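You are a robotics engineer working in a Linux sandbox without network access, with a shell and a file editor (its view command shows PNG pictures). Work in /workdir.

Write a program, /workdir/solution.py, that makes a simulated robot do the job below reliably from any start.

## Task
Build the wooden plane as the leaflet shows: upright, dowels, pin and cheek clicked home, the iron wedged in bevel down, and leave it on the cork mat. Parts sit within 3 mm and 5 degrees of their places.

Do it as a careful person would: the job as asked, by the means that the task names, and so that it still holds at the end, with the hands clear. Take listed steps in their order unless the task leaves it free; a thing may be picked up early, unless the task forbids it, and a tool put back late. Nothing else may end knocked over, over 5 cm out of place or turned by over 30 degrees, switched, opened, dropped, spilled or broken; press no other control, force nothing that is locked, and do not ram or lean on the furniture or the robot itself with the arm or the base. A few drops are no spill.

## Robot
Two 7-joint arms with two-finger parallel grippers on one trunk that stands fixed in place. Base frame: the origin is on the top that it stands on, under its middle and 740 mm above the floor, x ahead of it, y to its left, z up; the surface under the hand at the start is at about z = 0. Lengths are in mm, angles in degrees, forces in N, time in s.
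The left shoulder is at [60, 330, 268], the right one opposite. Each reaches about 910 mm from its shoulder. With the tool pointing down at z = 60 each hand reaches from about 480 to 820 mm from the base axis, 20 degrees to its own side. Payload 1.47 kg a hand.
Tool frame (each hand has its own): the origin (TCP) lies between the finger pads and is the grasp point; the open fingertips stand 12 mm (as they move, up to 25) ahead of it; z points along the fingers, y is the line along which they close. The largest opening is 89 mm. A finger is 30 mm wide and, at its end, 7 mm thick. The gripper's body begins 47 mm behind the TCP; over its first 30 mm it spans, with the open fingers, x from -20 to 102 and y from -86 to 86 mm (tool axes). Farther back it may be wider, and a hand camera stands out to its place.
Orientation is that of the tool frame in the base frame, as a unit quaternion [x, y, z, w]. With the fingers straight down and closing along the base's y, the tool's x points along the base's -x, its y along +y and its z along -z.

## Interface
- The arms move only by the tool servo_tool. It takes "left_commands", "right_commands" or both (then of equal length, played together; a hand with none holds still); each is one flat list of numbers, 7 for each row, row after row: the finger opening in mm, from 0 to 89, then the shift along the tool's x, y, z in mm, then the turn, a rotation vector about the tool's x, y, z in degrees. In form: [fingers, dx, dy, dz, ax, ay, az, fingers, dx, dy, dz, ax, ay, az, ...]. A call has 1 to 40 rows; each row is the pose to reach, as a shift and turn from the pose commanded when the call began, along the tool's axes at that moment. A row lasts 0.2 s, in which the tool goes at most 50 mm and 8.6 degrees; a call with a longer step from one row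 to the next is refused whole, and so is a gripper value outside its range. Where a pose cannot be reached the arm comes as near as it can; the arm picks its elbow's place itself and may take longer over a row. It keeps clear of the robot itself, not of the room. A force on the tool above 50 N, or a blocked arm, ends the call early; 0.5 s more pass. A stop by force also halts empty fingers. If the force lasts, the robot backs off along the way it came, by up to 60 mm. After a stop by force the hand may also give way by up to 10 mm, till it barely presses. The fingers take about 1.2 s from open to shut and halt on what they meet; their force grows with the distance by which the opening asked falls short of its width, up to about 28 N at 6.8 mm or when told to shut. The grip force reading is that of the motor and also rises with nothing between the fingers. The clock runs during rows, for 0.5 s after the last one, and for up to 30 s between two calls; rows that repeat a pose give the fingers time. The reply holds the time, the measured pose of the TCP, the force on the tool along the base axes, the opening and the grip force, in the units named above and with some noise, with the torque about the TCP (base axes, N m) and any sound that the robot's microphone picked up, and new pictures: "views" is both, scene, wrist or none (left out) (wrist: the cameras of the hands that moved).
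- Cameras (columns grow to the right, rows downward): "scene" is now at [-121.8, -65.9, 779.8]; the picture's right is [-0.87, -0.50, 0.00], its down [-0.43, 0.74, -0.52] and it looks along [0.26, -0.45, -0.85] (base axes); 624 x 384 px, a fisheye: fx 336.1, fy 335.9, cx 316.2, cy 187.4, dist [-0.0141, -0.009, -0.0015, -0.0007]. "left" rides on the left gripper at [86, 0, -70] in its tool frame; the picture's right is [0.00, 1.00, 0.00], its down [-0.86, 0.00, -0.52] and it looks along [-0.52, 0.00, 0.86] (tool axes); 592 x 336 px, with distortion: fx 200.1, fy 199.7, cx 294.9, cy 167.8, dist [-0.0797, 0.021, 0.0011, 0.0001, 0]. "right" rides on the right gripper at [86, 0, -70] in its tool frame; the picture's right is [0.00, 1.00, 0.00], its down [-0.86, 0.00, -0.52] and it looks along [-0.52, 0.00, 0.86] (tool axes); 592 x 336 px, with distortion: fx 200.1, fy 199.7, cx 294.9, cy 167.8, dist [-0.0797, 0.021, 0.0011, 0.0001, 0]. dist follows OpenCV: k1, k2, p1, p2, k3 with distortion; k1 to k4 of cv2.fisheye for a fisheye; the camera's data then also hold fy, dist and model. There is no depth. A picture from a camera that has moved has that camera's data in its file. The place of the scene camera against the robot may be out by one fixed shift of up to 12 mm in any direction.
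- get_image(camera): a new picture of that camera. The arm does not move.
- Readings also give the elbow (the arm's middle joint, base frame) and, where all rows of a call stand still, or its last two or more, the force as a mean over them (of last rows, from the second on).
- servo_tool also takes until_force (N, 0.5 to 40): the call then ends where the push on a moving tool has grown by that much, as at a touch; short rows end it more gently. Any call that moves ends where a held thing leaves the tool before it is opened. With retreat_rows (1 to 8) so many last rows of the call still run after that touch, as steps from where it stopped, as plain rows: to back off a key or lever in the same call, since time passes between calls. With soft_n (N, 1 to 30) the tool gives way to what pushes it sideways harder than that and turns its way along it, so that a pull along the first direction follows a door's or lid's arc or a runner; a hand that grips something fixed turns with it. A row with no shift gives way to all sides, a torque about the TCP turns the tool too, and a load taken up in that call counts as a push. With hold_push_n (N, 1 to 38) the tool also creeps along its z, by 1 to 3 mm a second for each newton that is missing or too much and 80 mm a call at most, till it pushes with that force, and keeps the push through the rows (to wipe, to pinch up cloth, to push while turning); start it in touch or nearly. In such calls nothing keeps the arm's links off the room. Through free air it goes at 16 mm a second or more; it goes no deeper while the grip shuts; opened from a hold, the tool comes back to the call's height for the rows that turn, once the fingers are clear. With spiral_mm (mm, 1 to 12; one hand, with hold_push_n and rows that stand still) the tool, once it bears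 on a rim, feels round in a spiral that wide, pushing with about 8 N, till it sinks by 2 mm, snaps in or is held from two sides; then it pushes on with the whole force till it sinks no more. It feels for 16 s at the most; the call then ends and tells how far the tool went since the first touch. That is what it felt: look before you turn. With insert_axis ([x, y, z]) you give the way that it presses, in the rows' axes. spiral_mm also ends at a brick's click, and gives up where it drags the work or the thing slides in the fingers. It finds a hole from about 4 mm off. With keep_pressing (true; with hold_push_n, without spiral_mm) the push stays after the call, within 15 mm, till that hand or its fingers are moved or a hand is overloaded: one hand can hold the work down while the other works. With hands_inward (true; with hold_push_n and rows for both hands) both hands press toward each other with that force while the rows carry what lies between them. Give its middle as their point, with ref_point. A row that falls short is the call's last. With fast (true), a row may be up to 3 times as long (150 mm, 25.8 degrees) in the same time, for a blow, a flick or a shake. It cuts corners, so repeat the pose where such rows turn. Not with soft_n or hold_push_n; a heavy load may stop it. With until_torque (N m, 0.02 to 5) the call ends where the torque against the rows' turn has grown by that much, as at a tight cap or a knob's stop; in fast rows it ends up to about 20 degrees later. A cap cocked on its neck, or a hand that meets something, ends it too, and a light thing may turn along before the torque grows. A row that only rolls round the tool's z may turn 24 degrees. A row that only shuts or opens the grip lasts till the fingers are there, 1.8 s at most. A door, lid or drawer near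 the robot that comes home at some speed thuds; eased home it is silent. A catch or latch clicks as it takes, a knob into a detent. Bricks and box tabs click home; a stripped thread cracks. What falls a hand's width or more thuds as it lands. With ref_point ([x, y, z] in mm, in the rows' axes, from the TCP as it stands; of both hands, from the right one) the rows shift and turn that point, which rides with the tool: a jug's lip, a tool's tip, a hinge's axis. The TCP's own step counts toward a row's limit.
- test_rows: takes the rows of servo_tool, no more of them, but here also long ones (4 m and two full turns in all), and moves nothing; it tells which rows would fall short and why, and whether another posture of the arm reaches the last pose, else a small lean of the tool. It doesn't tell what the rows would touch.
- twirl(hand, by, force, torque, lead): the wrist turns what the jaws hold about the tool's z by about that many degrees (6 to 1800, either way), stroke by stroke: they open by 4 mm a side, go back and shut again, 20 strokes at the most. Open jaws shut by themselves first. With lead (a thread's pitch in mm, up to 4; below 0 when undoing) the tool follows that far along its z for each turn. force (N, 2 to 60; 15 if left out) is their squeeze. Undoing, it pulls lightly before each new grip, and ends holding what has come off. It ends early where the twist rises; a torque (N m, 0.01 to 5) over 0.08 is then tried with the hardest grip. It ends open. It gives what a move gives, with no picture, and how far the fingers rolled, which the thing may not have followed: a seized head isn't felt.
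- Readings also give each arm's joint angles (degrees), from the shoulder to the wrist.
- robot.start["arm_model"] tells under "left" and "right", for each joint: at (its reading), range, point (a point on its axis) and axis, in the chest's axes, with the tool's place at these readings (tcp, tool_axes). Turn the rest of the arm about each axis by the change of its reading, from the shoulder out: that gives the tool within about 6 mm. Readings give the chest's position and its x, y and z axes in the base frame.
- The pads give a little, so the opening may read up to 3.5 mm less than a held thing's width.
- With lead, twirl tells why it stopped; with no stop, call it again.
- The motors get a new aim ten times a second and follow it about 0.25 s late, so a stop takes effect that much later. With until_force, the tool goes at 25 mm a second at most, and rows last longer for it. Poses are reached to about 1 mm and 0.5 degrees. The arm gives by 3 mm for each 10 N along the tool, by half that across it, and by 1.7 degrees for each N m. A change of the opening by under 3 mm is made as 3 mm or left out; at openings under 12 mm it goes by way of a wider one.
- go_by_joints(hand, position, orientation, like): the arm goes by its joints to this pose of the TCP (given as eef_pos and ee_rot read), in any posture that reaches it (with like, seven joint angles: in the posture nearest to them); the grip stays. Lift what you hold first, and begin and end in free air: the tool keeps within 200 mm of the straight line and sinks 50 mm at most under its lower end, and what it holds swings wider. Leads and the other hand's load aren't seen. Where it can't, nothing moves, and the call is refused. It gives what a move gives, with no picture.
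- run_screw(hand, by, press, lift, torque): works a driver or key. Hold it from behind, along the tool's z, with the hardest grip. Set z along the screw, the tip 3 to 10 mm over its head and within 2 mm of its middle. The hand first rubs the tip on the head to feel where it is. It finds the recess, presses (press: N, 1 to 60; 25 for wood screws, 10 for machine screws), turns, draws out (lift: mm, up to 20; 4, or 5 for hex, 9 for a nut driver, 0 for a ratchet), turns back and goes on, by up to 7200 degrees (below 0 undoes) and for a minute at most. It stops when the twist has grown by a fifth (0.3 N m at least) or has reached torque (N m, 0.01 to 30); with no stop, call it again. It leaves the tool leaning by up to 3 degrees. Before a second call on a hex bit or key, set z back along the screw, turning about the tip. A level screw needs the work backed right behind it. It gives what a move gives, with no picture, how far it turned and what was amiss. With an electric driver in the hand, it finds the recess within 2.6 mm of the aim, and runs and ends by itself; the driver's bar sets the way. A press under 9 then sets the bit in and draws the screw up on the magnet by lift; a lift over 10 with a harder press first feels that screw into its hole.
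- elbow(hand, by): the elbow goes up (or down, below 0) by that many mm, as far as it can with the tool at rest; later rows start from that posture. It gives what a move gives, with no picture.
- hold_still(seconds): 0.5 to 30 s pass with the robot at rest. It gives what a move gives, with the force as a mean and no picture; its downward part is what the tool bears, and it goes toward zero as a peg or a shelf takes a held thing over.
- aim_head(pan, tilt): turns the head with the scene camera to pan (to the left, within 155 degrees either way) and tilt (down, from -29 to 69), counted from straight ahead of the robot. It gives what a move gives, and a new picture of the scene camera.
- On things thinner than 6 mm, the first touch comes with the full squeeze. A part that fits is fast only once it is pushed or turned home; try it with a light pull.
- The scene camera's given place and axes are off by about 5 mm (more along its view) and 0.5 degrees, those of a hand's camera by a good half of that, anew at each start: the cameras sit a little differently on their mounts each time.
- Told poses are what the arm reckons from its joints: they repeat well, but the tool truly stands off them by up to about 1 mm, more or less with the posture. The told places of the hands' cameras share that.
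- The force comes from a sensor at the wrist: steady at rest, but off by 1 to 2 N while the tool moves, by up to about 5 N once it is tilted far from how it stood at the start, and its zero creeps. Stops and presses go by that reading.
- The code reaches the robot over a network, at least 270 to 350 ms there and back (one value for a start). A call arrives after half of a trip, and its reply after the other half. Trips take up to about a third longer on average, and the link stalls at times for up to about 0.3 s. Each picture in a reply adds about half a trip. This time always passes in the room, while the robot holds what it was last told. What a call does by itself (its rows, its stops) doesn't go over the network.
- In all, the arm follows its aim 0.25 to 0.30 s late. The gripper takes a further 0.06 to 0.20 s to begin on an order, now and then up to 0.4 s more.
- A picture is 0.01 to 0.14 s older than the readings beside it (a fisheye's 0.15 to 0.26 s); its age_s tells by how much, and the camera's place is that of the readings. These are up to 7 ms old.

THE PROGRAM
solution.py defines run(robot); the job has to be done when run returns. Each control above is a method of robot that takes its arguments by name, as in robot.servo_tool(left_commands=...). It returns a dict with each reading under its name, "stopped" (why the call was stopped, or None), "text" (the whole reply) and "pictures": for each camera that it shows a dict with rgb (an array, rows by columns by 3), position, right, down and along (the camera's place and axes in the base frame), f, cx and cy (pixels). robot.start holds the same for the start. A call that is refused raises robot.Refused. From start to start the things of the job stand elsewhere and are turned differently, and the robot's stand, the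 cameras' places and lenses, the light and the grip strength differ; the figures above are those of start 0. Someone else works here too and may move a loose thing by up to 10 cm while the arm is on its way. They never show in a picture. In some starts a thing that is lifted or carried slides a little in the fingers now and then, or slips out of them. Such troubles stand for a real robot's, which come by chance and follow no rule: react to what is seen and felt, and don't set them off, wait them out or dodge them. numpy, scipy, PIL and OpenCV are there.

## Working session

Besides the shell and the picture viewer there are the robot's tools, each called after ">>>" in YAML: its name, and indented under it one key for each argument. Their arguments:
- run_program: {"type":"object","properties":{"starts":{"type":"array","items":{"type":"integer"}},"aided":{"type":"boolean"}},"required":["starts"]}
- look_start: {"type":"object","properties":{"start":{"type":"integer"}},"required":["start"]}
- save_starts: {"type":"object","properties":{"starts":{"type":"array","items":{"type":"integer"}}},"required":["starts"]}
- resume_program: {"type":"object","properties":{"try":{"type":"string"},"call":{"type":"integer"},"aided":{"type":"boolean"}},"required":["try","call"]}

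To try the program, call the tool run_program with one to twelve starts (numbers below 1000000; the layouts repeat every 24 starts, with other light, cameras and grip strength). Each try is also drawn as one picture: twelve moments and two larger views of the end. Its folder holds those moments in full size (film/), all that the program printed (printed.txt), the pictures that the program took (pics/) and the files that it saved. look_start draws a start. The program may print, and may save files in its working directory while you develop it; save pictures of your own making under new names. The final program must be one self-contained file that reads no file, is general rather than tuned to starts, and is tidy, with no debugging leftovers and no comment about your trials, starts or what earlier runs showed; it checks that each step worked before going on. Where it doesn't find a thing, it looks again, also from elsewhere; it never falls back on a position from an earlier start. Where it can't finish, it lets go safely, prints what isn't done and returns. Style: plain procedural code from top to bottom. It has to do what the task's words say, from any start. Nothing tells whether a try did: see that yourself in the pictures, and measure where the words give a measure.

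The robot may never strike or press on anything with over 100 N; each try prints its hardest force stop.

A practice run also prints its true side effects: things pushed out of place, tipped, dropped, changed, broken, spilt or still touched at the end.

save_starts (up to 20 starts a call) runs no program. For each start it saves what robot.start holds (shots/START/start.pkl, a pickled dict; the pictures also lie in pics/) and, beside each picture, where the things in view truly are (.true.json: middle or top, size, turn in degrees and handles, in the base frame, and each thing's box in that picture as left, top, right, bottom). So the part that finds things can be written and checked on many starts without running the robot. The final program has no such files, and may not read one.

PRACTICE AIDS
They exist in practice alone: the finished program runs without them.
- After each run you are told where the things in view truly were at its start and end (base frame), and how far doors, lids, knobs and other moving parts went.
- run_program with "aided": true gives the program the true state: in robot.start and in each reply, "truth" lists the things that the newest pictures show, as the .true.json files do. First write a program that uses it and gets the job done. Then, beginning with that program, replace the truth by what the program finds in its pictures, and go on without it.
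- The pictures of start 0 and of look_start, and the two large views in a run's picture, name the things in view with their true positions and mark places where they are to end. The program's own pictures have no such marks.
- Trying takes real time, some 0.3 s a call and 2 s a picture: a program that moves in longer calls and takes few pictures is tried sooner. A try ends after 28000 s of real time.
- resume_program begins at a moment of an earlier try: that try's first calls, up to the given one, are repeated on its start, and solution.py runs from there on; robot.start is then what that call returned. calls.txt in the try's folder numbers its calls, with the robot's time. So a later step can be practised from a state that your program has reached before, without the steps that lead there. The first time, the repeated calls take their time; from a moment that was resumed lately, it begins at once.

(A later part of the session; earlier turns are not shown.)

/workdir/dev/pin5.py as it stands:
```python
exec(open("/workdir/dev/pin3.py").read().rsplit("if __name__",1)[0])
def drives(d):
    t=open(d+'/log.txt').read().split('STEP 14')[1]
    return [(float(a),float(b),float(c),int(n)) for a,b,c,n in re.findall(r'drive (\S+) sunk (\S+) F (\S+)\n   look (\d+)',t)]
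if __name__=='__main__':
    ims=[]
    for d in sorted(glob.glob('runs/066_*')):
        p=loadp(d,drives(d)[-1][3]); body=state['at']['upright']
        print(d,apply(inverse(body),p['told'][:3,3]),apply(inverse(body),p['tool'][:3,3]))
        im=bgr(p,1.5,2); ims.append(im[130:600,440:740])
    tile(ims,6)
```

```bash
cd /workdir; cat src/60_steps*; cat dev/resm.sh dev/dv.py dev/final.sh dev/build.sh
```

```text
# ---------------------------------------------------------------- handling parts

UP = np.array([0.0, 0.0, 1.0])
PECKS = [(x, y, 0.0) for x, y in [(0, 0), *ring(1.4, 6), *ring(2.7, 12)]]


def pinch(x, y, height, yaw, lean, width):
    """The grip whose fingertips stand at x, y of a part's frame, with their lower corners at height."""
    tips = shift(x, y, height + 15 * abs(np.sin(np.radians(lean))))
    return tips @ down(yaw, lean) @ shift(0, 0, -tip_ahead(width))


def edge_grips(places, height):
    """Grips across a wooden part's sole and top, each given as (x, yaw, lean)."""
    return [pinch(x, 26, height, yaw, lean, 52) for x, yaw, lean in places]


def grasp(pose, grip, width, corners, play=16):
    """Comes down on a part and shuts the fingers on it; gives the grip as it came out."""
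    state["opening"], across = width + play, (pose @ grip)[:3, 1]
    move(shift(*55 * unit(UP - across * across[2])) @ pose @ grip)
    if feel(pose @ grip, 8) and state["tool"][2, 3] > (pose @ grip)[2, 3] + 3:
        raise Setback("the fingers met something on their way down")
    set_fingers(max(width - 12, 0))
    if abs(state["width"] - width) > 2.5:
        raise Setback("the fingers did not close on the part")
    x, _, z = (inverse(pose @ grip) @ state["tool"])[:3, 3]
    grip = grip @ shift(x, 0, z)
    state["held"] = {"grip": grip, "width": width, "corners": apply(inverse(grip), corners), "source": state["aim"]}
    return grip


def release(hover):
    """Takes the push off the tool, opens the fingers and draws back to a hover."""
    if state["width"] > state["opening"] + 3:
        state["let go"] = state["tool"]
    state["held"] = None
    follow([state["tool"]], rest=2)
    set_fingers(min(state["width"] + 16, 89))
    clear = shift(*(hover[:3, 3] - state["aim"][:3, 3]) * 0.4) @ state["aim"]
    glide(between(state["aim"], clear, 8) + between(clear, hover))


def feed(seat, back, mouth, offsets, early=2.5):
    """Feeds the held part toward its seat, from back, till it is past the mouth; gives the seat that took it.

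    A touch that comes sooner than early before the mouth means that the part has slid.
    """
    if feel(shift(*back * (mouth + 5)) @ seat, 5):
        raise Setback("the part has slid in the fingers")
    for offset in offsets:
        place = shift(*offset) @ seat
        move(shift(*back * (mouth + 5)) @ place, 4)
        for force, least in ((5, 0.9), (10, 2.5)):
            touched = feel(shift(*back * (mouth - 4.5)) @ place, force, 1)
            depth = mouth - (state["tool"][:3, 3] - place[:3, 3]) @ back
            log("   feed", np.array(offset), "depth %.1f" % depth)
            if not touched or depth > 2.5:
                return place
            if depth < -early:
                raise Setback("the part has slid in the fingers")
            if depth < least:
                break
    move(shift(*back * (mouth + 5)) @ seat, 4)
    raise Setback("the part did not find its way in")


def clear_hand():
    """Lays a held part down where it was taken, and raises the open hand."""
    if state["held"]:
        source, lowest = state["held"]["source"], apply(state["aim"], state["held"]["corners"])[:, 2].min()
        glide(between(state["aim"], raised(state["aim"], max(state["clear height"] - lowest, 5)), 10))
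        travel(raised(source, 85))
        move(raised(source, 30))
        feel(raised(source, -4), 5)
    release(raised(state["tool"], np.clip(150 - state["tool"][2, 3], 10, 100)))


def prod(point, direction, tool, force, depth):
    """Pushes with the shut fingertips on a point, along a direction; tool gives their orientation."""
    def at(ahead):
        return shift(*(point + direction * ahead - tool[:3, 3])) @ tool @ shift(0, 0, -tip_ahead(0))

    state["opening"] = 0
    travel(raised(at(-25), 30), at(0))
    move(at(-12), 10)
    feel(at(depth), force, 1)
    move(at(-25), 10)
    move(raised(at(-25), 50))


# ---------------------------------------------------------------- picking up what has fallen

# The middle of a part's grips, other places for them along its x, and the fingertips' heights over that middle.
HOLDS = {
    "heel": ((-50, 26, 20), (0, -10), (3, 10)),
    "toe": ((62, 26, 20), (0,), (3, 10)),
    "walnut": ((0, 26, 4.5), (0, 25, -25, 50, -50), (-7, -3.5)),
    "iron": ((0, 0, 2), (0, -25, 25, -45), (-5, -1.5)),
    "wedge": ((-15, 0, 7), (0, -15), (-6, -2)),
}


def untried(tools):
    return [tool for tool in tools if all(max(apart(tool, other)) > 10 for other in state["tried"])]


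def pick_up(pose, choices, corners, targets=(None,)):
    """Lifts a loose part by the first of the choices, as (width, tool poses), that the arm reaches; gives the grip."""
    height = state["clear height"] + 13
    for target, (width, tools) in itertools.product(targets, choices):
        state["opening"] = width + 14
        grip = hover_over(pose, [inverse(pose) @ tool for tool in untried(tools)], target, height)
        if grip is not None:
            state["tried"].append(pose @ grip)
            grip = grasp(pose, grip, width, corners, 14)
            move(raised(pose @ grip, height), 10)
            return grip
    return None


def set_down(choices, back, up):
    """Sets the held part down with the first of the choices of tool poses that the arm reaches, and draws back."""
    for tools in choices:
        tool = hover_over(np.eye(4), tools, None, state["clear height"] + 5)
        if tool is not None:
            move(raised(tool, 20), 10)
            feel(raised(tool, -6), 3, 2)
            release(raised(state["tool"] @ shift(0, 0, -back), up))
            move(raised(state["aim"], 66 - up))
            return
    raise Setback("there is no room to set the fallen part down")


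def rod_grips(rod, radius, tops):
    """Choices of free tool poses on a fallen rod; the first ones let it be stood up at once."""
    def grips(alongs, yaws, leans, width):
        tools = [flat(*apply(rod, [0, 0, ROD / 2 + along]), yaw_of(rod @ turn(y=-90)) + yaw)
                 @ pinch(ahead, 0, -radius - 1, 0, lean, width)
                 for (lean, ahead), along, yaw in itertools.product(leans, alongs, yaws)]
        return free_of(tops, tools, width + 14)

    lies, standing = rod[2, 2] < 0.2, [(20, 0), (13, 0)]
    tools = grips((16, 9), [180], standing, 2 * radius) + (grips((-16, -9), [0], standing, 2 * radius) if lies else [])
    others = [(0, 0), (0, 10), (0, -10), (20, 11), (-20, -11), (35, 11), (-35, -11)]
    return [(2 * radius, [tool for tool in tools if awkwardness(tool, 24) < 25]),
            (2 * radius, grips((0, 15, -15), (0, 180), others, 2 * radius)),
            (ROD, grips([0], (90, -90), others, ROD) if lies else [])]


def stand_rod(number):
    """Finds a rod that has left the fingers, stands it on the cherry cheek if it has fallen, and gives its place."""
    corners = rod_solid(number)[1]
    radius, body, tops = corners[:, 0].max(), state["at"]["body"], tops_of_things()
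    stands = [body @ flat(x, 38, 9, yaw) for x in (-48, 34) for yaw in range(0, 360, 20)]
    lying = shift(-ROD / 2, 0, radius) @ turn(y=90)
    beds = [body @ flat(14, y, 9, yaw) @ lying for y in (34, 42) for yaw in (0, 180)]
    beds += [state["at"]["mat"] @ flat(30, y, MAT_TOP, yaw) @ lying for y in (-85, 85) for yaw in range(0, 360, 45)]
    sockets = [body @ shift(*HOLES[number], 0), state["at"]["block"] @ shift(SLOTS[number], 0, 0)]
    for _ in range(4):
        rod = seek(rod_in, number, [0, 0, ROD / 2], [state["let go"], *sockets], 110)
        if rod is None:
            raise Setback("the rod that left the fingers was not found")
        if rod[2, 2] > 0.95:
            place = apply(rod, [0, 0, ROD / 2])[:2]
            return shift(*place, tops[np.linalg.norm(tops[:, :2] - place, axis=1) < 2.5, 2].max(initial=11) - 5)
        grip = pick_up(rod, rod_grips(rod, radius, tops), corners)
        if grip is None:
            raise Setback("there is no room for the fingers at the fallen rod")
        if rod[2, 2] < 0.2 and grip[2, 0] < 0:
            grip = turn(x=180) @ shift(0, 0, -ROD) @ grip
        choices = [[place @ grip for place in places] for places in (stands, beds)]
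        set_down((free_of(tops, tools, state["width"] + 16) for tools in choices), 30, 65)
    raise Setback("the fallen rod does not stay on its end")


def frame_across(point, across):
    """The frame at a point whose y is this direction, with its z as near to up as that allows."""
    frame, up = shift(*point), unit(UP - across * across[2])
    frame[:3, :3] = np.array([np.cross(across, up), across, up]).T
    return frame


def part_grips(name, pose, tops):
    """Choices of free tool poses across a fallen part's y or z, whichever lies more level first."""
    (x, y, z), alongs, heights = HOLDS[name]
    corners, choices = shape_of(name)[0][0][1], []
    for axis in sorted((1, 2), key=lambda axis: abs(pose[2, axis]) - 0.1 * axis):
        width, tools = 15 if (name, axis) == ("wedge", 2) else np.ptp(corners[:, axis]), []
        leans = (0, -18, 18, -35, 35, -50, 50) if abs(pose[2, axis]) < 0.75 else ()
        for lean, along, yaw in itertools.product(leans, alongs, (0, 180)):
            frame = frame_across(apply(pose, [x + along, y, z]), pose[:3, axis])
            deepest_first = [frame @ pinch(0, 0, height, yaw, lean, width) for height in heights]
            tools += free_of(tops, deepest_first, width + 14, 15)[:1]
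        choices.append((width, tools))
    return choices


def landings(name, part, grip, tops):
    """Free tool poses that set a held part down, turned as given, on the table to the left of the mat."""
    part = shift(*-apply(part, HOLDS[name][0])) @ part
    height = -apply(part, shape_of(name)[0][0][1])[:, 2].min()
    spots = np.vstack([polar(62, 240, 0)[:2, 3] + ring(radius, count) for radius, count in ((0, 1), (40, 6))])
    tools = [flat(*spot, height, yaw) @ part @ grip for spot in spots for yaw in range(0, 360, 30)]
    return free_of(tops, [tool for tool in tools if room_at(apply(tool, [WRIST]))[0] > 100], state["width"] + 16, 5)


def lies_at_site(name, grips):
    """Whether a part is seen where it was first taken, either way round."""
    site, state["opening"] = state["sites"][name], 89
    pose = None if hover_over(site, grips, None, 100) is None else spot(look(), name, site)
    return pose is not None and any(max(apart(pose @ turn(z=yaw), site)) < 8 for yaw in (0, 180))


def retrieve(name, seat, grips, width):
    """Lays a part that has left the fingers face up and clear; gives the grips that suit it, none if it is seated."""
    site, middle, tops = state["sites"][name], shift(*HOLDS[name][0]), tops_of_things(name)
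    for _ in range(5):
        if lies_at_site(name, grips):
            return grips
        pose = seek(tumbled_pose, name, middle[:3, 3], [state["let go"], site @ middle, seat @ middle], 190)
        if pose is None:
            return grips
        if all(np.less(apart(pose @ middle, seat @ middle), (6, 8))):
            return []
        level = pose[2, 2] > 0.999 and abs(laid(name, pose)[2, 3] - pose[2, 3]) < 5
        if level:
            pose = state["at"][name] = laid(name, pose)
            if max(apart(pose @ middle, site @ middle)) < 15:
                return grips
            easy = [grip for grip in grips
                    if free_of(tops, [pose @ grip], width + 16) and awkwardness(pose @ grip, 68) < 40]
            if easy and (name in WOOD or pose[2, 3] > REST_TOP - 1):
                return easy
        homes = [site] if name not in ("heel", "toe") and pose[2, 2] > 0.7 else []
        grip = pick_up(pose, part_grips(name, pose, tops), shape_of(name)[0][0][1], homes + [None])
        if grip is None and level:
            return grips
        if grip is None:
            raise Setback("there is no room for the fingers at the fallen part")
        axis = 1 if abs(grip[1, 1]) > 0.7 else 2
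        face_up = [[home @ grip for home in homes], landings(name, np.eye(4), grip, tops)]
        if axis == 1 and any(face_up):
            set_down(face_up, 0, 65)
        else:
            tipped = turn(x=56) @ inverse(frame_across(pose[:3, 3], pose[:3, axis])) @ pose
            set_down([landings(name, tipped, grip, tops)], 55, 0)
    raise Setback("the fallen part does not come to lie face up")


# ---------------------------------------------------------------- the leaflet's steps

def bring(name, grips, width, target, corners):
    """Carries a thing low over the mat to the target, where the arm can work on it."""
    for _ in range(4):
        pose, grip = locate(name, grips, target, 70 if name == "upright" else 100)
        distance, angle = apart(pose, target)
        if distance < 5 and angle < 3:
            return
        grip = grasp(pose, grip, width, corners)
        move(raised(pose @ grip, 8), 4)
        move(raised(target @ grip, 6), 10)
        feel(raised(target @ grip, -3), 5, 1)
        release(raised(target @ grip, 80))
        state["at"][name] = target
    raise Setback("it does not stay where it is set down")


def lay_body(name="body", slack=20):
    """Lays the cherry cheek, with all that is on it, where the arm can work on all of it."""
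    site = state["at"]["mat"] @ flat(68, 0, MAT_TOP, -90)
    distance, angle = apart(state["at"][name], site)
    if name == "cherry" or distance > slack or angle > 10:
        places = [(side * x, yaw + side * skew, lean) for x, skew in ((50, 0), (60, 0), (60, 12))
                  for lean in (-15, -25, -35, -45) for side, yaw in ((1, 0), (-1, 180))]
        bring(name, edge_grips(places, 1.5), 52, site, wood_solid("cherry")[1])
    state["at"]["body"] = state["at"][name]


def end_miss(picture, end):
    """How far the held rod's chamfered end is seen off this point along the fingers' width, as a level shift."""
    toward, misses = unit((picture["told"][:3, 3] - end) * [1, 1, 0]), np.arange(-11, 14, 0.2)
    tints = sample(picture["tint"], project(picture, end + (2.7 + misses[:, None]) * toward))
    rod, beyond = np.median(tints[:20], 0), np.median(tints[-20:], 0)
    miss = misses[np.cumsum((tints - (rod + beyond) / 2) @ (rod - beyond)).argmax()]
    return toward * miss * (np.linalg.norm(rod - beyond) > 0.15)


def reach_rod(number, hold):
    """Hovers over a rod that stands in its slot, or that has been stood up after a fall; gives the tool pose on it."""
    radius = rod_solid(number)[1][:, 0].max()
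    if state["tries"] == 0 or state["tries"] % 2:
        block, grip = locate("block", [flat(SLOTS[number], 0, 8, yaw) @ hold for yaw in (0, 180)], height=75)
        if state["tries"] == 0 or hole_centre(look(), block @ shift(SLOTS[number], 0, 24), radius + 0.5) is None:
            return block @ grip
    locate("body", [shift(*HOLES[number], 3) @ hold], height=75)
    place = stand_rod(number)
    tools = [place @ turn(z=yaw) @ hold for yaw in range(0, 360, 30)]
    tool = hover_over(np.eye(4), untried(free_of(tops_of_things(), tools, 2 * radius + 16)), None, 75)
    if tool is None:
        raise Setback("the rod stands out of the hand's reach")
    state["tried"].append(tool)
    return tool


def fit_rod(number):
    """Takes a dowel or the pin from its slot in the block and clicks it into its hole in the cherry cheek."""
    lay_body()
    state["in block"].discard(number)
    name, corners = rod_solid(number)
    in_cheek, hold = shift(*HOLES[number], 3), shift(0, 0, ROD) @ down(0, -15 if number < 2 else 15)
    tool = reach_rod(number, hold)
    grip = grasp(tool @ inverse(hold), hold, np.ptp(corners[:, 0]), corners)
    move(raised(tool, 78), 10)
    body, _ = locate("body", [in_cheek @ grip], height=75)
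    beside = body @ shift(0, 10, 6) @ in_cheek @ grip
    move(raised(beside, 16), 15)
    if not feel(raised(beside, -14), 3, 2):
        raise Setback("the rod's end did not meet the cheek")
    log("   probe %.1f" % (state["tool"][2, 3] - beside[2, 3]))
    length = state["tool"][2, 3] - beside[2, 3]
    move(raised(state["aim"], 5), 5)
    miss = end_miss(look(), raised(state["tool"] @ inverse(grip), -length)[:3, 3])
    log("   end miss", miss); watch()
    seat = shift(*(length * UP - miss)) @ body @ in_cheek @ grip
    move(raised(seat, 11), 5)
    state["heard"] = ""
    seat = feed(seat, UP, 6, PECKS)
    for force in (24, 32):
        if "snap" not in state["heard"]:
            feel(raised(seat, -force * 0.42), force - max(state["force"][2], 0), 1)
    if "snap" not in state["heard"]:
        raise Setback("no click was heard")
    state["built"].append((name, apply(in_cheek, corners)))
    release(raised(seat, 75))


def lower_wood(name, grips):
    """Slides a block or the walnut cheek down over the rods; the cheek is pressed till it clicks."""
    lay_body()
    part = WOOD[name]
    mouth = 58 - part["seat"]
    _, grip = locate(name, grips, raised(state["at"]["body"], part["seat"]))
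    body, _ = locate("body", [raised(grip, part["seat"])])
    source, grip = locate(name, grips, raised(body, part["seat"]))
    grip = grasp(source, grip, 52, wood_solid(name)[1])
    state["sites"].setdefault(name, source)
    state["survey"] = [masked(picture, apply(source, wood_solid(name)[1])) for picture in state["survey"]]
    move(raised(source @ grip, 80), 15)
    seat = raised(body, part["seat"]) @ grip
    if not travel(raised(seat, mouth + 18), seat):
        raise Setback("the arm did not get over the body")
    look(); watch()
    state["heard"] = ""
    seat = feed(seat, UP, mouth, PECKS)
    held, state["held"] = state["held"], None
    if name == "walnut":
        feel(raised(seat, -14), 30, 1)
    else:
        feel(raised(seat, -4), 8)
    log("   seat %.1f" % (state["tool"][2, 3] - seat[2, 3]))
    if "snap" not in state["heard"] and state["tool"][2, 3] - seat[2, 3] > mouth - 3 and state["width"] > 48:
        state["held"] = held
        raise Setback("it did not come down on its seat")
    release(raised(seat, 100))
    _, alike = share(look(), name, apply(body, inner_points(part["outline"], part["seat"] + part["thick"])))
    log("   CHECK", name, "%.2f" % alike); watch()
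    if alike < 0.5 and "snap" not in state["heard"]:
        raise Setback("it is not seen on the body")


def fit_wood(name, places):
    """Puts a block or the walnut cheek on the body, unless it has slipped onto its seat."""
    grips = edge_grips(places, 1.5 if name == "walnut" else 20)
    if name in state["sites"]:
        grips = retrieve(name, raised(state["at"]["body"], WOOD[name]["seat"]), grips, 52)
    if grips:
        lower_wood(name, grips)
    state["built"].append(wood_solid(name, WOOD[name]["seat"]))


def press_walnut():
    """Presses on the walnut cheek if it has not clicked yet."""
    for x in (0, -45, 55):
        if "snap" not in state["heard"]:
            body = state["at"]["body"]
            prod(apply(body, [x, 22, 58]), -UP, body @ down(180, 0), 35, 16)
    if "snap" not in state["heard"]:
        raise Setback("no click was heard")


def roll_over():
    """Rolls the body over the edge of its sole with the shut fingertips, which stroke up its top as they push."""
    def pushing(angle, gap):
        _, y, z = apply(turn(x=angle), [0, 52, 49])
        return pinch(3, y + gap, z - 8, 180, -25, 0)

    locate("body", [pushing(0, -26)], height=85)
    lay_body(slack=12)
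    body, _ = locate("body", [pushing(0, -26)], height=85)
    set_fingers(0)
    move(raised(body @ pushing(0, 18), 35))
    if feel(body @ pushing(0, 18), 6):
        raise Setback("the fingers met something on their way down")
    stroke = [body @ pushing(angle, np.interp(angle, (0, 30), (16, 8))) for angle in np.linspace(0, 55, 19)]
    follow(stroke, until_force=10)
    move(raised(state["aim"], 60))
    set_fingers(89)
    upright = spot(look(), "upright", body @ shift(0, -33, 0))
    if upright is None:
        raise Setback("the body did not roll onto its sole")
    state["at"]["upright"] = upright


def set_upright():
    grips = [shift(x, 0, 42) @ down(180, -35) for x in (-20, -35, -50, -65)]
    bring("upright", grips, 58, state["at"]["mat"] @ flat(86, 0, MAT_TOP, -90), prism(rectangle(95, 29), 0, 52))


def tint_ends(picture, name, pose):
    """How far along a pose's x, from its y axis, the named thing's tint ends."""
    near, far = (project(picture, apply(pose, [(x, y, 0) for y in range(-10, 11, 2)])) for x in (0, 1))
    scale = np.linalg.norm(far - near, axis=1)
    offsets = edges_near(picture, likeness(picture, name), near, (far - near) / scale[:, None], 14)[0]
    return float(np.median(offsets / scale))


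def wedge_depth(bed):
    """How far the wedge's butt is seen past its place; the pin tells how far the body has slid under the push."""
    picture, pin = look(), bed @ inverse(IN_BODY["wedge"]) @ shift(HOLES[4, 0], 0, HOLES[4, 1])
    x, _, z = apply(inverse(pin), picture["told"][:3, 3])
    slid = tint_ends(picture, "pin", pin @ shift(4 * np.hypot(x, z) / z, 0, 0))
    depth = -tint_ends(picture, "wedge", shift(*pin[:3, 0] * slid) @ bed @ flat(-45, 0, 0, 180))
    log("   DEPTH %.1f slid %.1f" % (depth, slid))
    return depth


def drive_home(name, bed, grip):
    """Pushes the held iron down to the mat, or the held wedge in till it is tight; past its place, more gently.

    A loose iron slides forward on the mat and off the foot of the bed. So the wedge that lay on it is first
    rocked up against the pin, till its tip has levered the iron back, and comes down flat as it goes in.
    """
    if name == "iron":
        feel(bed @ shift(0, 0, -0.5) @ grip, 5, 1)
        return
    grip = shift(-12, 0, 0) @ turn(y=2) @ shift(12, 0, 0) @ grip
    for depth in np.arange((inverse(bed) @ state["aim"] @ inverse(grip))[0, 3], 16, 0.8):
        tip = bed @ shift(45 + depth, 0, LIFT - 0.5 * max(depth - D0, 0)) @ turn(y=0.45 * max(D0 - depth, 0))
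        follow(between(state["aim"], tip @ shift(-45, 0, 0) @ grip, 1.5, 1.5))
        force = np.linalg.norm(state["force"])
        log("   drive %.1f sunk %.1f F %.1f" % (depth, (bed @ grip)[2, 3] - state["tool"][2, 3], force))
        look(); watch()
        if force > 26 or (force > 8 and wedge_depth(bed) > 0.4):
            return


def on_bed(name, bed):
    """The pose of a blade whose thick end is seen on the bed, or None."""
    picture, (thick_end, thin_end) = look(), (BLADES[name][side * BLADES[name][:, 0] > 0] for side in (-1, 1))
    butt = [(name, np.vstack([thick_end, 0.65 * thick_end + 0.35 * thin_end]))]
    seen, fitting = best_fit(fit_outline([picture], butt, bed @ shift(x, 0, 0)) for x in (0, -10, -20, -30))
    log("   CHECK", name, (inverse(bed) @ seen)[:3, 3], "%.2f" % fitting); watch()
    return seen if fitting > 0.5 and abs((inverse(bed) @ seen)[1, 3]) < 5 and apart(bed, seen)[1] < 8 else None


def leave_on_bed(name, bed):
    """Lets go of a blade in the throat and gives its pose there."""
    release(raised(state["tool"] @ shift(0, 0, -30), 40))
    seen = on_bed(name, bed)
    if seen is None:
        raise Setback("it is not seen in the body")
    return seen


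def feed_blade(name, grips, bed):
    """Takes a blade from its rest and feeds it down the bed into the throat; gives the bed as felt, and the grip."""
    mouth, near, lift = (71.5, -18, 1.2) if name == "iron" else (56.3, -9, 0.5)
    source, grip = locate(name, grips, bed, 80)
    if name == "iron" and source[2, 3] < REST_TOP - 1:
        grip = raised(grip, 4)
    grip = grasp(source, grip, 38, BLADES[name])
    state["sites"].setdefault(name, source)
    move(raised(source @ grip, 10), 4)
    move(raised(source @ grip, 105), 15)
    back, across = -bed[:3, 0], bed[:3, 1]
    seat = bed @ shift(0, 0, 1.8) @ grip
    if not travel(raised(shift(*back * (mouth + 8)) @ seat, 45), seat):
        raise Setback("the arm did not get over the body")
    move(shift(*back * (mouth + 8)) @ seat, 10)
    look(); watch()
    place = feed(seat, back, mouth - 3, [across * 1.2 * side for side in (0, 1, -1, 2, -2, 3, -3)], early=4.5)
    bed = shift(*(place[:3, 3] - seat[:3, 3])) @ bed
    state["held"], state["clear height"] = None, 102.0
    feel(bed @ shift(near, 0, lift) @ grip, 8, 2)
    if name == "iron":
        drive_home(name, bed, grip)
    return bed, grip


def fit_blade(name):
    """Slides the iron down the bed to the sole, or drives the wedge in between the iron and the pin.

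    The wedge is gripped anew in the throat, since it may have slid in the fingers on its way there.
    """
    if name == "iron":
        grips = [pinch(-45, 0, -3.5, 180, -15, 38), pinch(-53, 0, -3, 0, 0, 38), pinch(-53, 0, -5, 0, -15, 38)]
    else:
        grips = [pinch(-30, 0, 1, yaw, lean, 38) for yaw, lean in ((180, -15), (0, 0), (0, -15), (0, 10))]
    bed, seen = locate("upright", [shift(-20, 0, 42) @ down(180, -35)], height=90)[0] @ IN_BODY[name], None
    if name in state["sites"]:
        grip = hover_over(bed, grips, None, 80)
        if grip is None:
            raise Setback("the arm did not get over the body")
        seen = on_bed(name, bed)
        if seen is None:
            grips = retrieve(name, bed, grips, 38)
            seen = None if grips else bed
    if seen is None:
        bed, grip = feed_blade(name, grips, bed)
        seen = leave_on_bed(name, bed)
    for _ in range(3):
        if name == "wedge" or (inverse(bed) @ seen)[0, 3] < -4:
            grip = grasp(seen, grip, 38, BLADES[name])
            state["held"], state["clear height"] = None, 102.0
            drive_home(name, bed, grip)
            seen = leave_on_bed(name, bed)
        if (inverse(bed) @ seen)[0, 3] > -4 and (name == "iron" or wedge_depth(bed) > -3):
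            state["built"].append((name, apply(inverse(STAND) @ IN_BODY[name], BLADES[name])))
            return
    raise Setback("it does not go home")


def raise_hands():
    """Brings both hands up and clear of the leaflet, and the left one out of the way."""
    over = shift(state["left"][0, 3] - 40, state["left"][1, 3], 380) @ down()
    poses = between(state["left"], over, 40) + between(over, shift(330, 220, 420) @ down(), 40)
    if take_in(state["robot"].servo_tool(left_commands=rows_for(poses, state["left"], 89.0)))["stopped"]:
        raise Setback("the left hand was stopped")
    x, y, z = state["tool"][:3, 3]
    move(shift(min(x, 370), y, max(z, 360 if x > 300 else 300)) @ down())


def look_around():
    find_surroundings()
    calibrate()
    find_surroundings()
    survey((80, 45, -45, -85))


STEPS = [
    ("raise the hands", raise_hands),
    ("look around", look_around),
    ("lay out the cherry cheek", lay_body, "cherry"),
    ("click in the first dowel", fit_rod, 0),
    ("click in the second dowel", fit_rod, 1),
    ("click in the third dowel", fit_rod, 2),
    ("click in the fourth dowel", fit_rod, 3),
    ("click in the pin", fit_rod, 4),
    ("fit the heel block", fit_wood, "heel", [(-50, yaw, lean) for yaw in (0, 180) for lean in (10, -10, 25, -25)]),
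    ("fit the toe block", fit_wood, "toe", [(62, yaw, lean) for yaw in (0, 180) for lean in (10, -10, 25, -25)]),
    ("put on the walnut cheek", fit_wood, "walnut",
     [(-10, 180, -15), (-30, 180, -15), (-30, 180, -5), (0, 180, 0), (15, 180, 15), (30, 180, 10), (10, 180, 25)]),
    ("click the walnut cheek home", press_walnut),
    ("roll the body upright", roll_over),
    ("set the body square on the mat", set_upright),
    ("put in the iron", fit_blade, "iron"),
    ("drive in the wedge", fit_blade, "wedge"),
]
#!/bin/bash
# resm.sh "NNN:start ..." tag LAST [extra python]
cd /workdir
python - "$@" <<'P'
import pickle,sys,zlib,base64,re
runs,tag,last=sys.argv[1:4]
B=[]
for r in runs.split():
    n,s=r.split(':'); d=pickle.load(open('runs/%s_start%s/state_%s.pkl'%(n,s,tag),'rb'))
    t=int(re.findall(r' t(\d+) \[',open('runs/%s_start%s/log.txt'%(n,s)).read().split('== dump '+tag)[0])[-1])
    B.append((t,base64.b64encode(zlib.compress(pickle.dumps(d))).decode()))
    print('resume try %s_start%s call %d'%(n,s,d['k']),'t',t)
open('/tmp/x2.py','w').write('LAST=%s\nBLOBS=%r\n_run=run\ndef run(robot):\n    global BLOB\n    t,BLOB=min(BLOBS,key=lambda b:abs(b[0]-robot.start["time"]))\n    assert abs(t-robot.start["time"])<3,robot.start["time"]\n    _run(robot)\n'%(last,B)+'\n'.join(sys.argv[4:])+'\n')
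P
dev/build.sh - /tmp/x2.py
exec(open("/workdir/dev/pin5.py").read().rsplit("if __name__",1)[0])
src=open('/workdir/dev/pin6.py').read(); exec(src[src.index('def tr('):src.index('if __name__==')])
for d in sorted(sum((glob.glob('runs/%s*'%a) for a in sys.argv[1:]),[])):
    t=open(d+'/log.txt').read().split('STEP 14')[1]
    R=re.findall(r'drive_home<fit_blade  t\d+ \[.*?\] F \[(.*?)\].*\n   drive (\S+) sunk (\S+) F \S+\n   look (\d+)',t)
    o=[]
    for f,a,s,n in R:
        f=np.array(eval(f)); p=loadp(d,int(n)); look=lambda:p; L=[]; log=lambda x:L.append(x)
        m=wedge_depth(state['at']['upright']@IN_BODY['wedge']); T={x['name']:x for x in p['truth']}
        o.append('%s: F%d/%d m%.1f dx%s w%.1f/%d i%.1f/%d b%.1f'%(a,round((f[1]+f[2])*.707),round((f[2]-f[1])*.707),m,L[0].split()[-1],tr(p)[0],T['plane wedge']['tilt'],tr(p)[1],T.get('thick plane iron',{'tilt':0})['tilt'],tr(p)[2]))
    print(d[5:],re.findall(r'SETBACK.*|CHECK wedge \S+',t),'end',np.array(tr(loadp(d,last_on_bed(d))))); print('   '+' | '.join(o))
#!/bin/bash
cd /workdir
cat src/[0-9]*.py | grep -v -E '^\s*(log\(|look\(\); watch\(\)|watch(_all)?\(\))' > solution.py
python -c "import ast;ast.parse(open('/workdir/solution.py').read())"
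grep -n -E 'log\(|watch|truth' solution.py | grep -v np.log
wc -l solution.py
#!/bin/bash
# build.sh [state.pkl] [extra.py]
cd /workdir
cat src/[0-9]*.py dev/hook.py > solution.py
if [ -n "$1" ] && [ "$1" != "-" ]; then python -c "import zlib,base64;print('BLOB='+repr(base64.b64encode(zlib.compress(open('$1','rb').read())).decode()))" >> solution.py; fi
if [ -n "$2" ]; then cat $2 >> solution.py; fi
python -c "import ast;ast.parse(open('/workdir/solution.py').read())"
```

```bash
cd /workdir; cat src/10_base.py; cat src/90_run.py; cat dev/hook.py
```

```text
"""Builds the wooden plane with the right arm and its hand camera.

Lengths are in mm, angles in degrees, forces in N; poses are 4 x 4 matrices.
A wooden part's frame has x toward the toe, y up from the sole and z across the plane,
from the cherry cheek toward the walnut one, with z = 0 on the face that the part lies on.
The frames of the iron and the wedge lie in the middle of their undersides, with x toward the thin end.
The upright body's frame lies in the middle of its sole, with x toward the toe and z up.
"""
import itertools

import cv2
import numpy as np
from scipy.optimize import least_squares, minimize
from scipy.spatial import ConvexHull
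from scipy.spatial.transform import Rotation

COLUMN = np.array([60.0, -330.0])
SHOULDER = np.array([60.0, -330.0, 268.0])
WRIST = np.array([0.0, 0.0, -247.0])
CAMERA = np.array([86.0, 0.0, -70.0])
MAST = [((-50, -28, 0), (76, 28, 120)), ((-40, -25, 120), (35, 25, 400))]
WALL_Y = -730.0
LEAFLET_HALF, LEAFLET_DEPTH, LEAFLET_HEIGHT = 210.0, 96.5, 265.0
MAT_TOP, REST_TOP, ROD = 4.0, 16.0, 55.0
HOLES = np.array([[76, 30], [54, 14], [-26, 16], [-72, 24], [6.9, 35]], float)
SLOTS = [68, 34, -34, -68, 0]
HEEL_END = [(-67, 52), (-87, 44), (-95, 24), (-95, 0)]
TOE_END = [(95, 0), (95, 30), (89, 45), (73, 52)]
WOOD = {
    "cherry": {"outline": HEEL_END + TOE_END, "thick": 9, "seat": 0, "holes": [0, 1, 2, 3, 4]},
    "heel": {"outline": HEEL_END + [(20, 0), (-32, 52)], "thick": 40, "seat": 9, "holes": [2, 3]},
    "toe": {"outline": TOE_END + [(51, 52), (28, 3), (28, 0)], "thick": 40, "seat": 9, "holes": [0, 1]},
    "walnut": {"outline": HEEL_END + TOE_END, "thick": 9, "seat": 49, "holes": [0, 1, 2, 3, 4]},
}
# ln(red / green) and ln(green / blue), counted from those of the blue table.
TINTS = {"cherry": (0.62, 0.58), "walnut": (0.445, 0.38), "heel": (0.40, 0.49), "toe": (0.40, 0.49),
         "block": (0.305, 0.465), "dowel": (0.265, 0.355), "iron": (0.18, 0.17), "leaflet": (0.18, 0.17),
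         "cork": (0.46, 0.66)}

state = {}


class Setback(Exception):
    """What spoilt one try at a step."""


# ---------------------------------------------------------------- geometry

def shift(x, y, z):
    pose = np.eye(4)
    pose[:3, 3] = x, y, z
    return pose


def turn(x=0.0, y=0.0, z=0.0):
    """The turn by this rotation vector."""
    pose = np.eye(4)
    pose[:3, :3] = cv2.Rodrigues(np.radians(np.array([x, y, z], float)))[0]
    return pose


def flat(x, y, z, yaw):
    return shift(x, y, z) @ turn(z=yaw)


def down(yaw=0.0, lean=0.0):
    """Fingers down with the camera looking toward yaw; a positive lean tips them that way."""
    return turn(z=yaw) @ turn(y=180.0 - lean)


def polar(bearing, radius, height, yaw=0.0, lean=0.0):
    """A tool pose counted from the arm's column; at yaw 0 the camera looks toward the column."""
    return flat(*COLUMN, height, bearing) @ shift(radius, 0, 0) @ down(180 + yaw, lean)


def inverse(pose):
    return np.linalg.inv(pose)


def apply(pose, points):
    return np.asarray(points, float) @ pose[:3, :3].T + pose[:3, 3]


def rotation_vector(pose):
    return Rotation.from_matrix(pose[:3, :3]).as_rotvec(degrees=True)


def yaw_of(pose):
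    return float(np.degrees(np.arctan2(pose[1, 0], pose[0, 0])))


def wrap(angle):
    return (angle + 180.0) % 360.0 - 180.0


def apart(first, second):
    """The distance and the angle between two poses."""
    return (float(np.linalg.norm(first[:3, 3] - second[:3, 3])),
            float(np.linalg.norm(rotation_vector(inverse(first) @ second))))


def raised(pose, height):
    return shift(0, 0, height) @ pose


def unit(vector):
    return np.asarray(vector, float) / np.linalg.norm(vector)


def prism(outline, low, high):
    return np.array([(x, y, z) for z in (low, high) for x, y in outline], float)


def rectangle(half_x, half_y):
    return [(-half_x, -half_y), (half_x, -half_y), (half_x, half_y), (-half_x, half_y)]


def ring(radius, count):
    angles = np.linspace(0, 2 * np.pi, count, endpoint=False)
    return radius * np.c_[np.cos(angles), np.sin(angles)]


def tip_ahead(width):
    """How far the fingertips stand ahead of the TCP at this opening."""
    return float(np.sqrt(55.0 ** 2 - (width / 2 - 9.0) ** 2) - 30.5)


# ---------------------------------------------------------------- the arm's model

def joint_chain(angles):
    """The tool's pose, and a point and the axis of each joint, at these joint angles."""
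    model = state["model"]
    carried, points, axes = shift(*state["chest"]), [], []
    for point, axis, reading, angle in zip(model["point"], model["axis"], model["at"], angles):
        point, axis = np.array(point), unit(axis)
        points.append(apply(carried, point))
        axes.append(carried[:3, :3] @ axis)
        carried = carried @ shift(*point) @ turn(*(axis * (angle - reading))) @ shift(*-point)
    tool = shift(*model["tcp"])
    tool[:3, :3] = Rotation.from_matrix(np.array(model["tool_axes"]).T).as_matrix()
    return carried @ tool, np.array(points), np.array(axes)


def solve_joints(pose, swivel):
    """Joint angles for a pose with the third joint at swivel, or None."""
    wrist = apply(pose, WRIST)[:2] - COLUMN
    angles = np.array([np.degrees(np.arctan2(wrist[1], wrist[0])), -20, 0, 145, 0, 55, 0], float)
    tool, _, axes = joint_chain(angles)
    angles[6] = rotation_vector(pose @ inverse(tool)) @ axes[6]
    for _ in range(80):
        angles[2] += np.clip(swivel - angles[2], -6, 6)
        tool, points, axes = joint_chain(angles)
        error = np.r_[pose[:3, 3] - tool[:3, 3], 200 * np.radians(rotation_vector(pose @ inverse(tool)))]
        if np.linalg.norm(error) < 0.2 and abs(angles[2] - swivel) < 1e-6:
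            return np.r_[wrap(angles[:3]), angles[3], wrap(angles[4:])]
        jacobian = np.vstack([np.cross(axes, tool[:3, 3] - points).T, 200 * axes.T])
        jacobian[:, 2] = 0
        step = np.degrees(jacobian.T @ np.linalg.solve(jacobian @ jacobian.T + 25 * np.eye(6), error))
        angles += step * min(1.0, 15 / (np.abs(step).max() + 1e-9))
    return None


def posture_for(poses):
    """The strain of the posture that stays farthest off the joints' ends at these poses, and its first angles."""
    low = np.array([-165, -70, -165, 20, -120, 12, -155])
    high = np.array([165, 70, 165, 174, 120, 150, 155])
    best, least = None, np.inf
    for swivel in (0, 35, -35, 70, -70):
        strain, solutions = 0.04 * abs(swivel), []
        for pose in poses:
            angles = solve_joints(pose, swivel) if strain < least else None
            if angles is None:
                strain = np.inf
                break
            over = np.maximum(low - angles, 0) + np.maximum(angles - high, 0)
            strain += over @ [1, 0.2, 1, 1, 0.2, 0.2, 0.5] + 0.003 * abs(angles[6]) + 5 * max(angles[3] - 180, 0)
            solutions.append(angles)
        if strain < least:
            best, least = solutions[0], strain
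    return least, best


def hand_corners(opening):
    """Points in the tool's frame that span the fingers, the camera and the wrist."""
    finger, knuckle = opening / 2 + 8, opening / 2 + 42
    corners = [(x, y, z) for x in (-18, 18) for y, z in ((finger, tip_ahead(opening)), (knuckle, -47), (knuckle, -77))]
    corners += [(x, 33, z) for x in (-33, 33) for z in (-150, -295)]
    corners += [(102, 25, -47), (105, 25, -100), (47, 0, -295), (-47, 0, -295)]
    return np.array([(x, side * y, z) for x, y, z in corners for side in (-1, 1)])


def room_at(points):
    """How far each of the points stays from the wall, the column, the mast and the leaflet."""
    room = np.minimum(points[:, 1] - WALL_Y, np.linalg.norm(points[:, :2] - COLUMN, axis=1) - 45)
    for low, high in MAST:
        room = np.minimum(room, np.maximum(np.subtract(low, points), np.subtract(points, high)).max(1))
    if "leaflet" in state["at"]:
        x, y, z = apply(inverse(state["at"]["leaflet"]), points).T
        room = np.minimum(room, np.max([z * LEAFLET_DEPTH / LEAFLET_HEIGHT - y, np.abs(x) - LEAFLET_HALF,
                                        z - LEAFLET_HEIGHT], axis=0))
    return room


def awkwardness(pose, opening):
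    """How near a tool pose brings the arm to its joints' ends, to its own column and to the room."""
    off_column = np.linalg.norm(apply(pose, hand_corners(89))[:, :2] - COLUMN, axis=1).min()
    return (posture_for([pose])[0] + 2 * max(10 - room_at(apply(pose, hand_corners(opening))).min(), 0)
            + 2 * max(72 - off_column, 0))


def grip_costs(grips, places, opening):
    """For each grip, a tool pose in a part's frame, how awkward it is with the part at these places."""
    return np.array([0.3 * rank + sum(awkwardness(place @ grip, opening) for place in places)
                     for rank, grip in enumerate(grips)])


def between(start, end, step=30.0, step_turn=6.0):
    """Evenly spaced poses on the straight way from start to end."""
    distance, angle = apart(start, end)
    count = int(max(1, np.ceil(distance / step), np.ceil(angle / step_turn)))
    change = inverse(start) @ end
    return [start @ shift(*(change[:3, 3] * k / count)) @ turn(*(rotation_vector(change) * k / count))
            for k in range(1, count + 1)]


def curve(start, end, lift, outward, level):
    """Poses on a curve round the arm's column; its middle is lifted, bowed outward and levelled as told."""
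    ends = []
    for pose in (start, end):
        x, y = pose[:2, 3] - COLUMN
        bearing, yaw = np.degrees(np.arctan2(y, x)), np.degrees(np.arctan2(-pose[0, 1], pose[1, 1]))
        tilt = rotation_vector(inverse(down(yaw)) @ pose)
        ends.append(np.array([bearing, np.hypot(x, y), pose[2, 3], wrap(yaw - bearing - 180), *tilt]))
    ends[0][3] = wrap(ends[0][3] + state["roll"]) - state["roll"]
    poses = []
    for along in np.linspace(0, 1, 25):
        bearing, radius, height, yaw, *tilt = ends[0] + (ends[1] - ends[0]) * along
        bow = min(1.0, 1.3 * np.sin(np.pi * along))
        poses.append(polar(bearing, radius + outward * bow, height + lift * bow, yaw)
                     @ turn(*(np.array(tilt) * (1 - level * bow))))
    return poses


def way(start, end):
    """Rows from one hover to another that keep the hand and its load clear, and the arm from folding up."""
    corners = np.vstack([hand_corners(state["opening"])] + ([state["held"]["corners"]] if state["held"] else []))

    def trouble(bows):
        cost = 0.1 * bows[0] + 0.1 * abs(bows[1]) + 5 * bows[2]
        for pose in curve(start, end, *bows):
            points = apply(pose, corners)
            cost += 3 * max(15 - room_at(points).min(), 0) + max(state["clear height"] - points[:, 2].min(), 0)
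            cost += max(230 - np.linalg.norm(apply(pose, WRIST) - SHOULDER), 0)
        return cost

    poses = [start]
    for pose in curve(start, end, *min(itertools.product((0, 40, 90), (0, -30, 30), (0, 1)), key=trouble)):
        distance, angle = apart(poses[-1], pose)
        if distance > 15 or angle > 3:
            poses += between(poses[-1], pose, 40, 8)
    return poses[1:] + between(poses[-1], end)


# ---------------------------------------------------------------- moving

def measured(reply, hand="right"):
    pose = shift(*reply[hand + "_eef_pos"])
    pose[:3, :3] = Rotation.from_quat(reply[hand + "_ee_rot"]).as_matrix()
    return pose


def take_in(reply):
    state["tool"] = state["aim"] = measured(reply)
    state["left"] = measured(reply, "left")
    state["width"], state["force"] = reply["right_width"], np.array(reply["right_wrist_force"])
    state["roll"] = reply["right_joint angles"][6]
    state["heard"] += str(reply.get("heard") or "")
    return reply


def rows_for(poses, start, opening):
    rows = []
    for pose in poses:
        change = inverse(start) @ pose
        rows += [opening, *change[:3, 3], *rotation_vector(change)]
    return [float(value) for value in rows]


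def follow(poses, rest=1, **options):
    """Plays the poses as rows, repeats the last one rest times, and tells why it stopped early, if it did."""
    poses = list(poses) + [poses[-1]] * rest
    while True:
        start, part, poses = state["aim"], poses[:40], poses[40:]
        rows = rows_for(part, start, state["opening"])
        stopped = take_in(state["robot"].servo_tool(right_commands=rows, **options))["stopped"] or ""
        if "row's line" in stopped:
            line = [pose for a, b in zip([start] + part, part) for pose in between(a, b, 0.25)]
            state["aim"] = min(line, key=lambda pose: np.linalg.norm(pose[:3, 3] - state["tool"][:3, 3]))
        elif not stopped:
            state["aim"] = part[-1]
        if state["held"] and ("left the tool" in stopped or state["width"] < state["held"]["width"] - 4):
            state["let go"], state["held"] = state["tool"], None
            log("   DROPPED", state["tool"][:3, 3])
            raise Setback("the part slipped out of the fingers")
        if stopped or not poses:
            return stopped


def glide(poses):
    """Follows poses through free air and tells whether the last one was reached."""
    for _ in range(2):
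        stopped = follow(poses)
        distance, angle = apart(poses[-1], state["tool"])
        if not stopped and distance < 2 and angle < 2:
            return True
        state["aim"] = state["tool"]
        if stopped or distance > 15:
            break
        poses = between(state["aim"], poses[-1])
    return False


def move(pose, step=30.0):
    if not glide(between(state["aim"], pose, step)):
        raise Setback("the hand was kept from a pose")


def feel(pose, force, step=3.0):
    """Goes straight toward a pose and tells whether the push grew by force on the way."""
    return bool(follow(between(state["aim"], pose, step, step), rest=2, until_force=force))


def set_fingers(opening):
    state["opening"] = opening
    follow([state["aim"]], rest=2)


def reach_of(*poses):
    """Whether the arm reaches the poses "now", only "in another posture", or "not at all"."""
    text = state["robot"].test_rows(right_commands=rows_for(poses, state["aim"], state["opening"]))["text"]
    return "now" if "fall short" not in text else "not at all" if "no clear posture" in text else "in another posture"


def take_posture(pose, *later):
    """Goes by the joints to a pose, in a posture that suits the later poses too; tells whether it got there."""
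    like = posture_for([pose, *later])[1]
    if like is not None:
        try:
            take_in(state["robot"].go_by_joints(
                hand="right", position=[float(v) for v in pose[:3, 3]],
                orientation=[float(v) for v in Rotation.from_matrix(pose[:3, :3]).as_quat()],
                like=[float(v) for v in like]))
        except state["robot"].Refused:
            pass
    return apart(pose, state["tool"])[0] < 60 and glide(between(state["aim"], pose))


def travel(pose, *later):
    """Goes from one hover to another; tells whether it got there with the later poses in reach."""
    if glide(way(state["aim"], pose)):
        reach = reach_of(*later) if later else "now"
        if reach != "in another posture":
            return reach == "now"
    return take_posture(pose, *later) and (not later or reach_of(*later) == "now")


def carry_out(title, action, *arguments):
    """Tries a step till it has worked, and tells whether it has."""
    state["tried"] = []
    for state["tries"] in range(8):
        try:
            if state["tries"]:
                clear_hand()
            action(*arguments)
            return True
        except (Setback, ValueError, state["robot"].Refused) as trouble:
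            print(f"Could not {title}: {trouble}.")
    return False


def withdraw():
    """Lays down what is still held and takes the hand away from the work."""
    clear_hand()
    set_fingers(89)
    travel(polar(0, 210, 220, 0, -10))


def note_start(robot):
    state.clear()
    state.update({"robot": robot, "model": robot.start["arm_model"]["right"], "opening": 89.0, "heard": "",
                  "chest": np.array(robot.start["chest position"], float), "mount": np.zeros(6), "at": {},
                  "sites": {}, "held": None, "clear height": 72.0, "in block": set(range(5)),
                  "built": [wood_solid("cherry")]})
    state["let go"] = measured(take_in(robot.start))


def run(robot):
    note_start(robot)
    left_to_do = list(STEPS)
    while left_to_do and carry_out(*left_to_do[0]):
        left_to_do.pop(0)
    carry_out("take the hand away", withdraw)
    print("Not done: " + "; ".join(step[0] for step in left_to_do) + "." if left_to_do else "The plane is built.")


# ---- development only
import pickle as _pk, os as _os, builtins as _bi
np.set_printoptions(precision=2,suppress=True,linewidth=200)
def log(*a):
    with open('log.txt','a') as f: _bi.print(*a,file=f)
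_look=look
def look():
    import sys
    p=_look()
    state['n']=state.get('n',0)+1
    q={k:v for k,v in p.items() if k not in('tint','clear')}; q['blue']=state['blue']; q['rgb']=p['rgb'].astype(np.uint8); q['mount']=state['mount'].copy(); q['truth']=state.get('truth')
    f=sys._getframe(1); q['tag']=f.f_code.co_name+'<'+f.f_back.f_code.co_name
    q['known']={k:v for k,v in state.get('at',{}).items()}; q['held']=state['held']; q['in block']=set(state['in block']); q['step']=state.get('step'); q['built']=list(state.get('built',[]))
    _pk.dump(q,open('p%03d.pkl'%state['n'],'wb'))
    p['n']=state['n']
    log('   look',state['n'],q['tag'])
    return p
class _Spy:
    def __init__(s,r,k=0): s._r=r; s.start=r.start; s.Refused=r.Refused; s.k=k
    def __getattr__(s,name):
        fn=getattr(s._r,name)
        def call(**kw):
            import sys
            f=sys._getframe(1); names=[]
            while f and len(names)<5 and f.f_code.co_name!='run':
                if f.f_code.co_name not in('follow','glide','<genexpr>','<listcomp>'): names.append(f.f_code.co_name)
                f=f.f_back
            s.k+=1
            try: r=fn(**kw)
            except Exception as e:
                log(s.k,name,'REFUSED',e); raise
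            if r.get('truth'): state['truth']=r['truth']
            if 'right_eef_pos' in r:
                extra={k:v for k,v in r.items() if not k.startswith(('left','right','chest','head','stopped')) and k not in('text','time','stopped','truth','pictures')}
                st=(r['stopped'] or '').replace('(right hand)','')
                st='TOUCH' if 'as much as was asked' in st else st[:200]
                log(s.k,'<'.join(names[:3]),{k:round(float(v)) if isinstance(v,float) else v for k,v in kw.items() if k not in('right_commands','left_commands','position','orientation','like','hand')} or '','t%.0f'%r['time'],r['right_eef_pos'],'F',r['right_wrist_force'],'w',r['right_width'],'q',' '.join('%d'%v for v in r['right_joint angles']),st,extra or '')
            elif name=='test_rows' and 'fall short' in r['text']: log(s.k,'test',r['text'][:300].replace('\n',' '))
            return r
        return call
def dump(tag):
    d={k:v for k,v in state.items() if k not in('robot','reply','truth')}; d['k']=state['robot'].k
    d['survey']=[{**p,'rgb':p['rgb'].astype(np.uint8),'tint':None,'clear':None} for p in d.get('survey',[])]
    _pk.dump(d,open('state_%s.pkl'%tag,'wb')); log('== dump',tag,'after call',state['robot'].k)
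def restore(robot,blob):
    import base64,zlib
    state.update(_pk.loads(zlib.decompress(base64.b64decode(blob)))); state['robot']=_Spy(robot,state['k'])
    state['survey']=[develop({**p,'rgb':p['rgb'].astype(np.float32)}) for p in state['survey']]
    state.setdefault('sites',{})
    aim=state['aim']; take_in(robot.start); state['aim']=aim
_NAMES={'cherry':'cherry plane cheek','body':'cherry plane cheek','upright':'cherry plane cheek','heel':'heel block','toe':'toe block','walnut':'walnut plane cheek','block':'dowel block','iron':'thick plane iron','wedge':'plane wedge'}
def truth_of(name,pose):
    for t in state.get('truth') or []:
        if t['name']==_NAMES[name]:
            m=np.array([0,24.5,0]) if name=='upright' else middle_of(shape_of(name)[1])
            return 'ERR %s %.1f'%((apply(pose,m)-t['centre'])[:2],wrap(yaw_of(pose)-t['yaw']))
    return ''
def watch():
    out=[]
    for t in state.get('truth') or []:
        if 'centre' in t and t['name'] in list(_NAMES.values())+['plane dowel','brass cross pin'] and np.linalg.norm(np.array(t['centre'])-state['tool'][:3,3])<75:
            out.append('%s %s rel %s yaw %d tilt %d z %s'%(t['name'],t['centre'],np.array(t['centre'])-state['tool'][:3,3],t['yaw'],t['tilt'],t['foot_top_z']))
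    log('   WATCH',' | '.join(out))
def watch_all():
    log('   ALL',' | '.join('%s %s yaw %d tilt %d z %s'%(t['name'],t['centre'],t['yaw'],t['tilt'],t['foot_top_z']) for t in state.get('truth') or [] if 'centre' in t and t['name'] in list(_NAMES.values())+['plane dowel','brass cross pin'] and np.linalg.norm(np.array(t['centre'])[:2]-state['tool'][:2,3])<130))
def run(robot):
    import traceback
    first=-1
    if 'BLOB' in globals(): restore(robot,BLOB); first=state['step']+1
    else: note_start(_Spy(robot))
    try:
        for k in range(first,min(len(STEPS)-1,globals().get('LAST',99)+1)):
            state['step']=k; state['tried']=[]; title,action,*args=STEPS[k+1]; log('==== STEP',k,title)
            t0=globals().get('FIRST_TRY',0) if k==first else 0
            for state['tries'] in range(t0,t0+globals().get('TRIES',8)):
                try:
                    if state['tries']: clear_hand()
                    action(*args); break
                except (Setback,robot.Refused) as e:
                    log('==== SETBACK',e); look(); watch_all(); dump('set%02d_%d'%(k,state['tries']))
            else: raise Setback('gave up')
            if k>=0: dump('%02d'%k)
        log('==== DONE'); withdraw(); look()
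    except Exception:
        log('==== FAILED',traceback.format_exc()); look()
```

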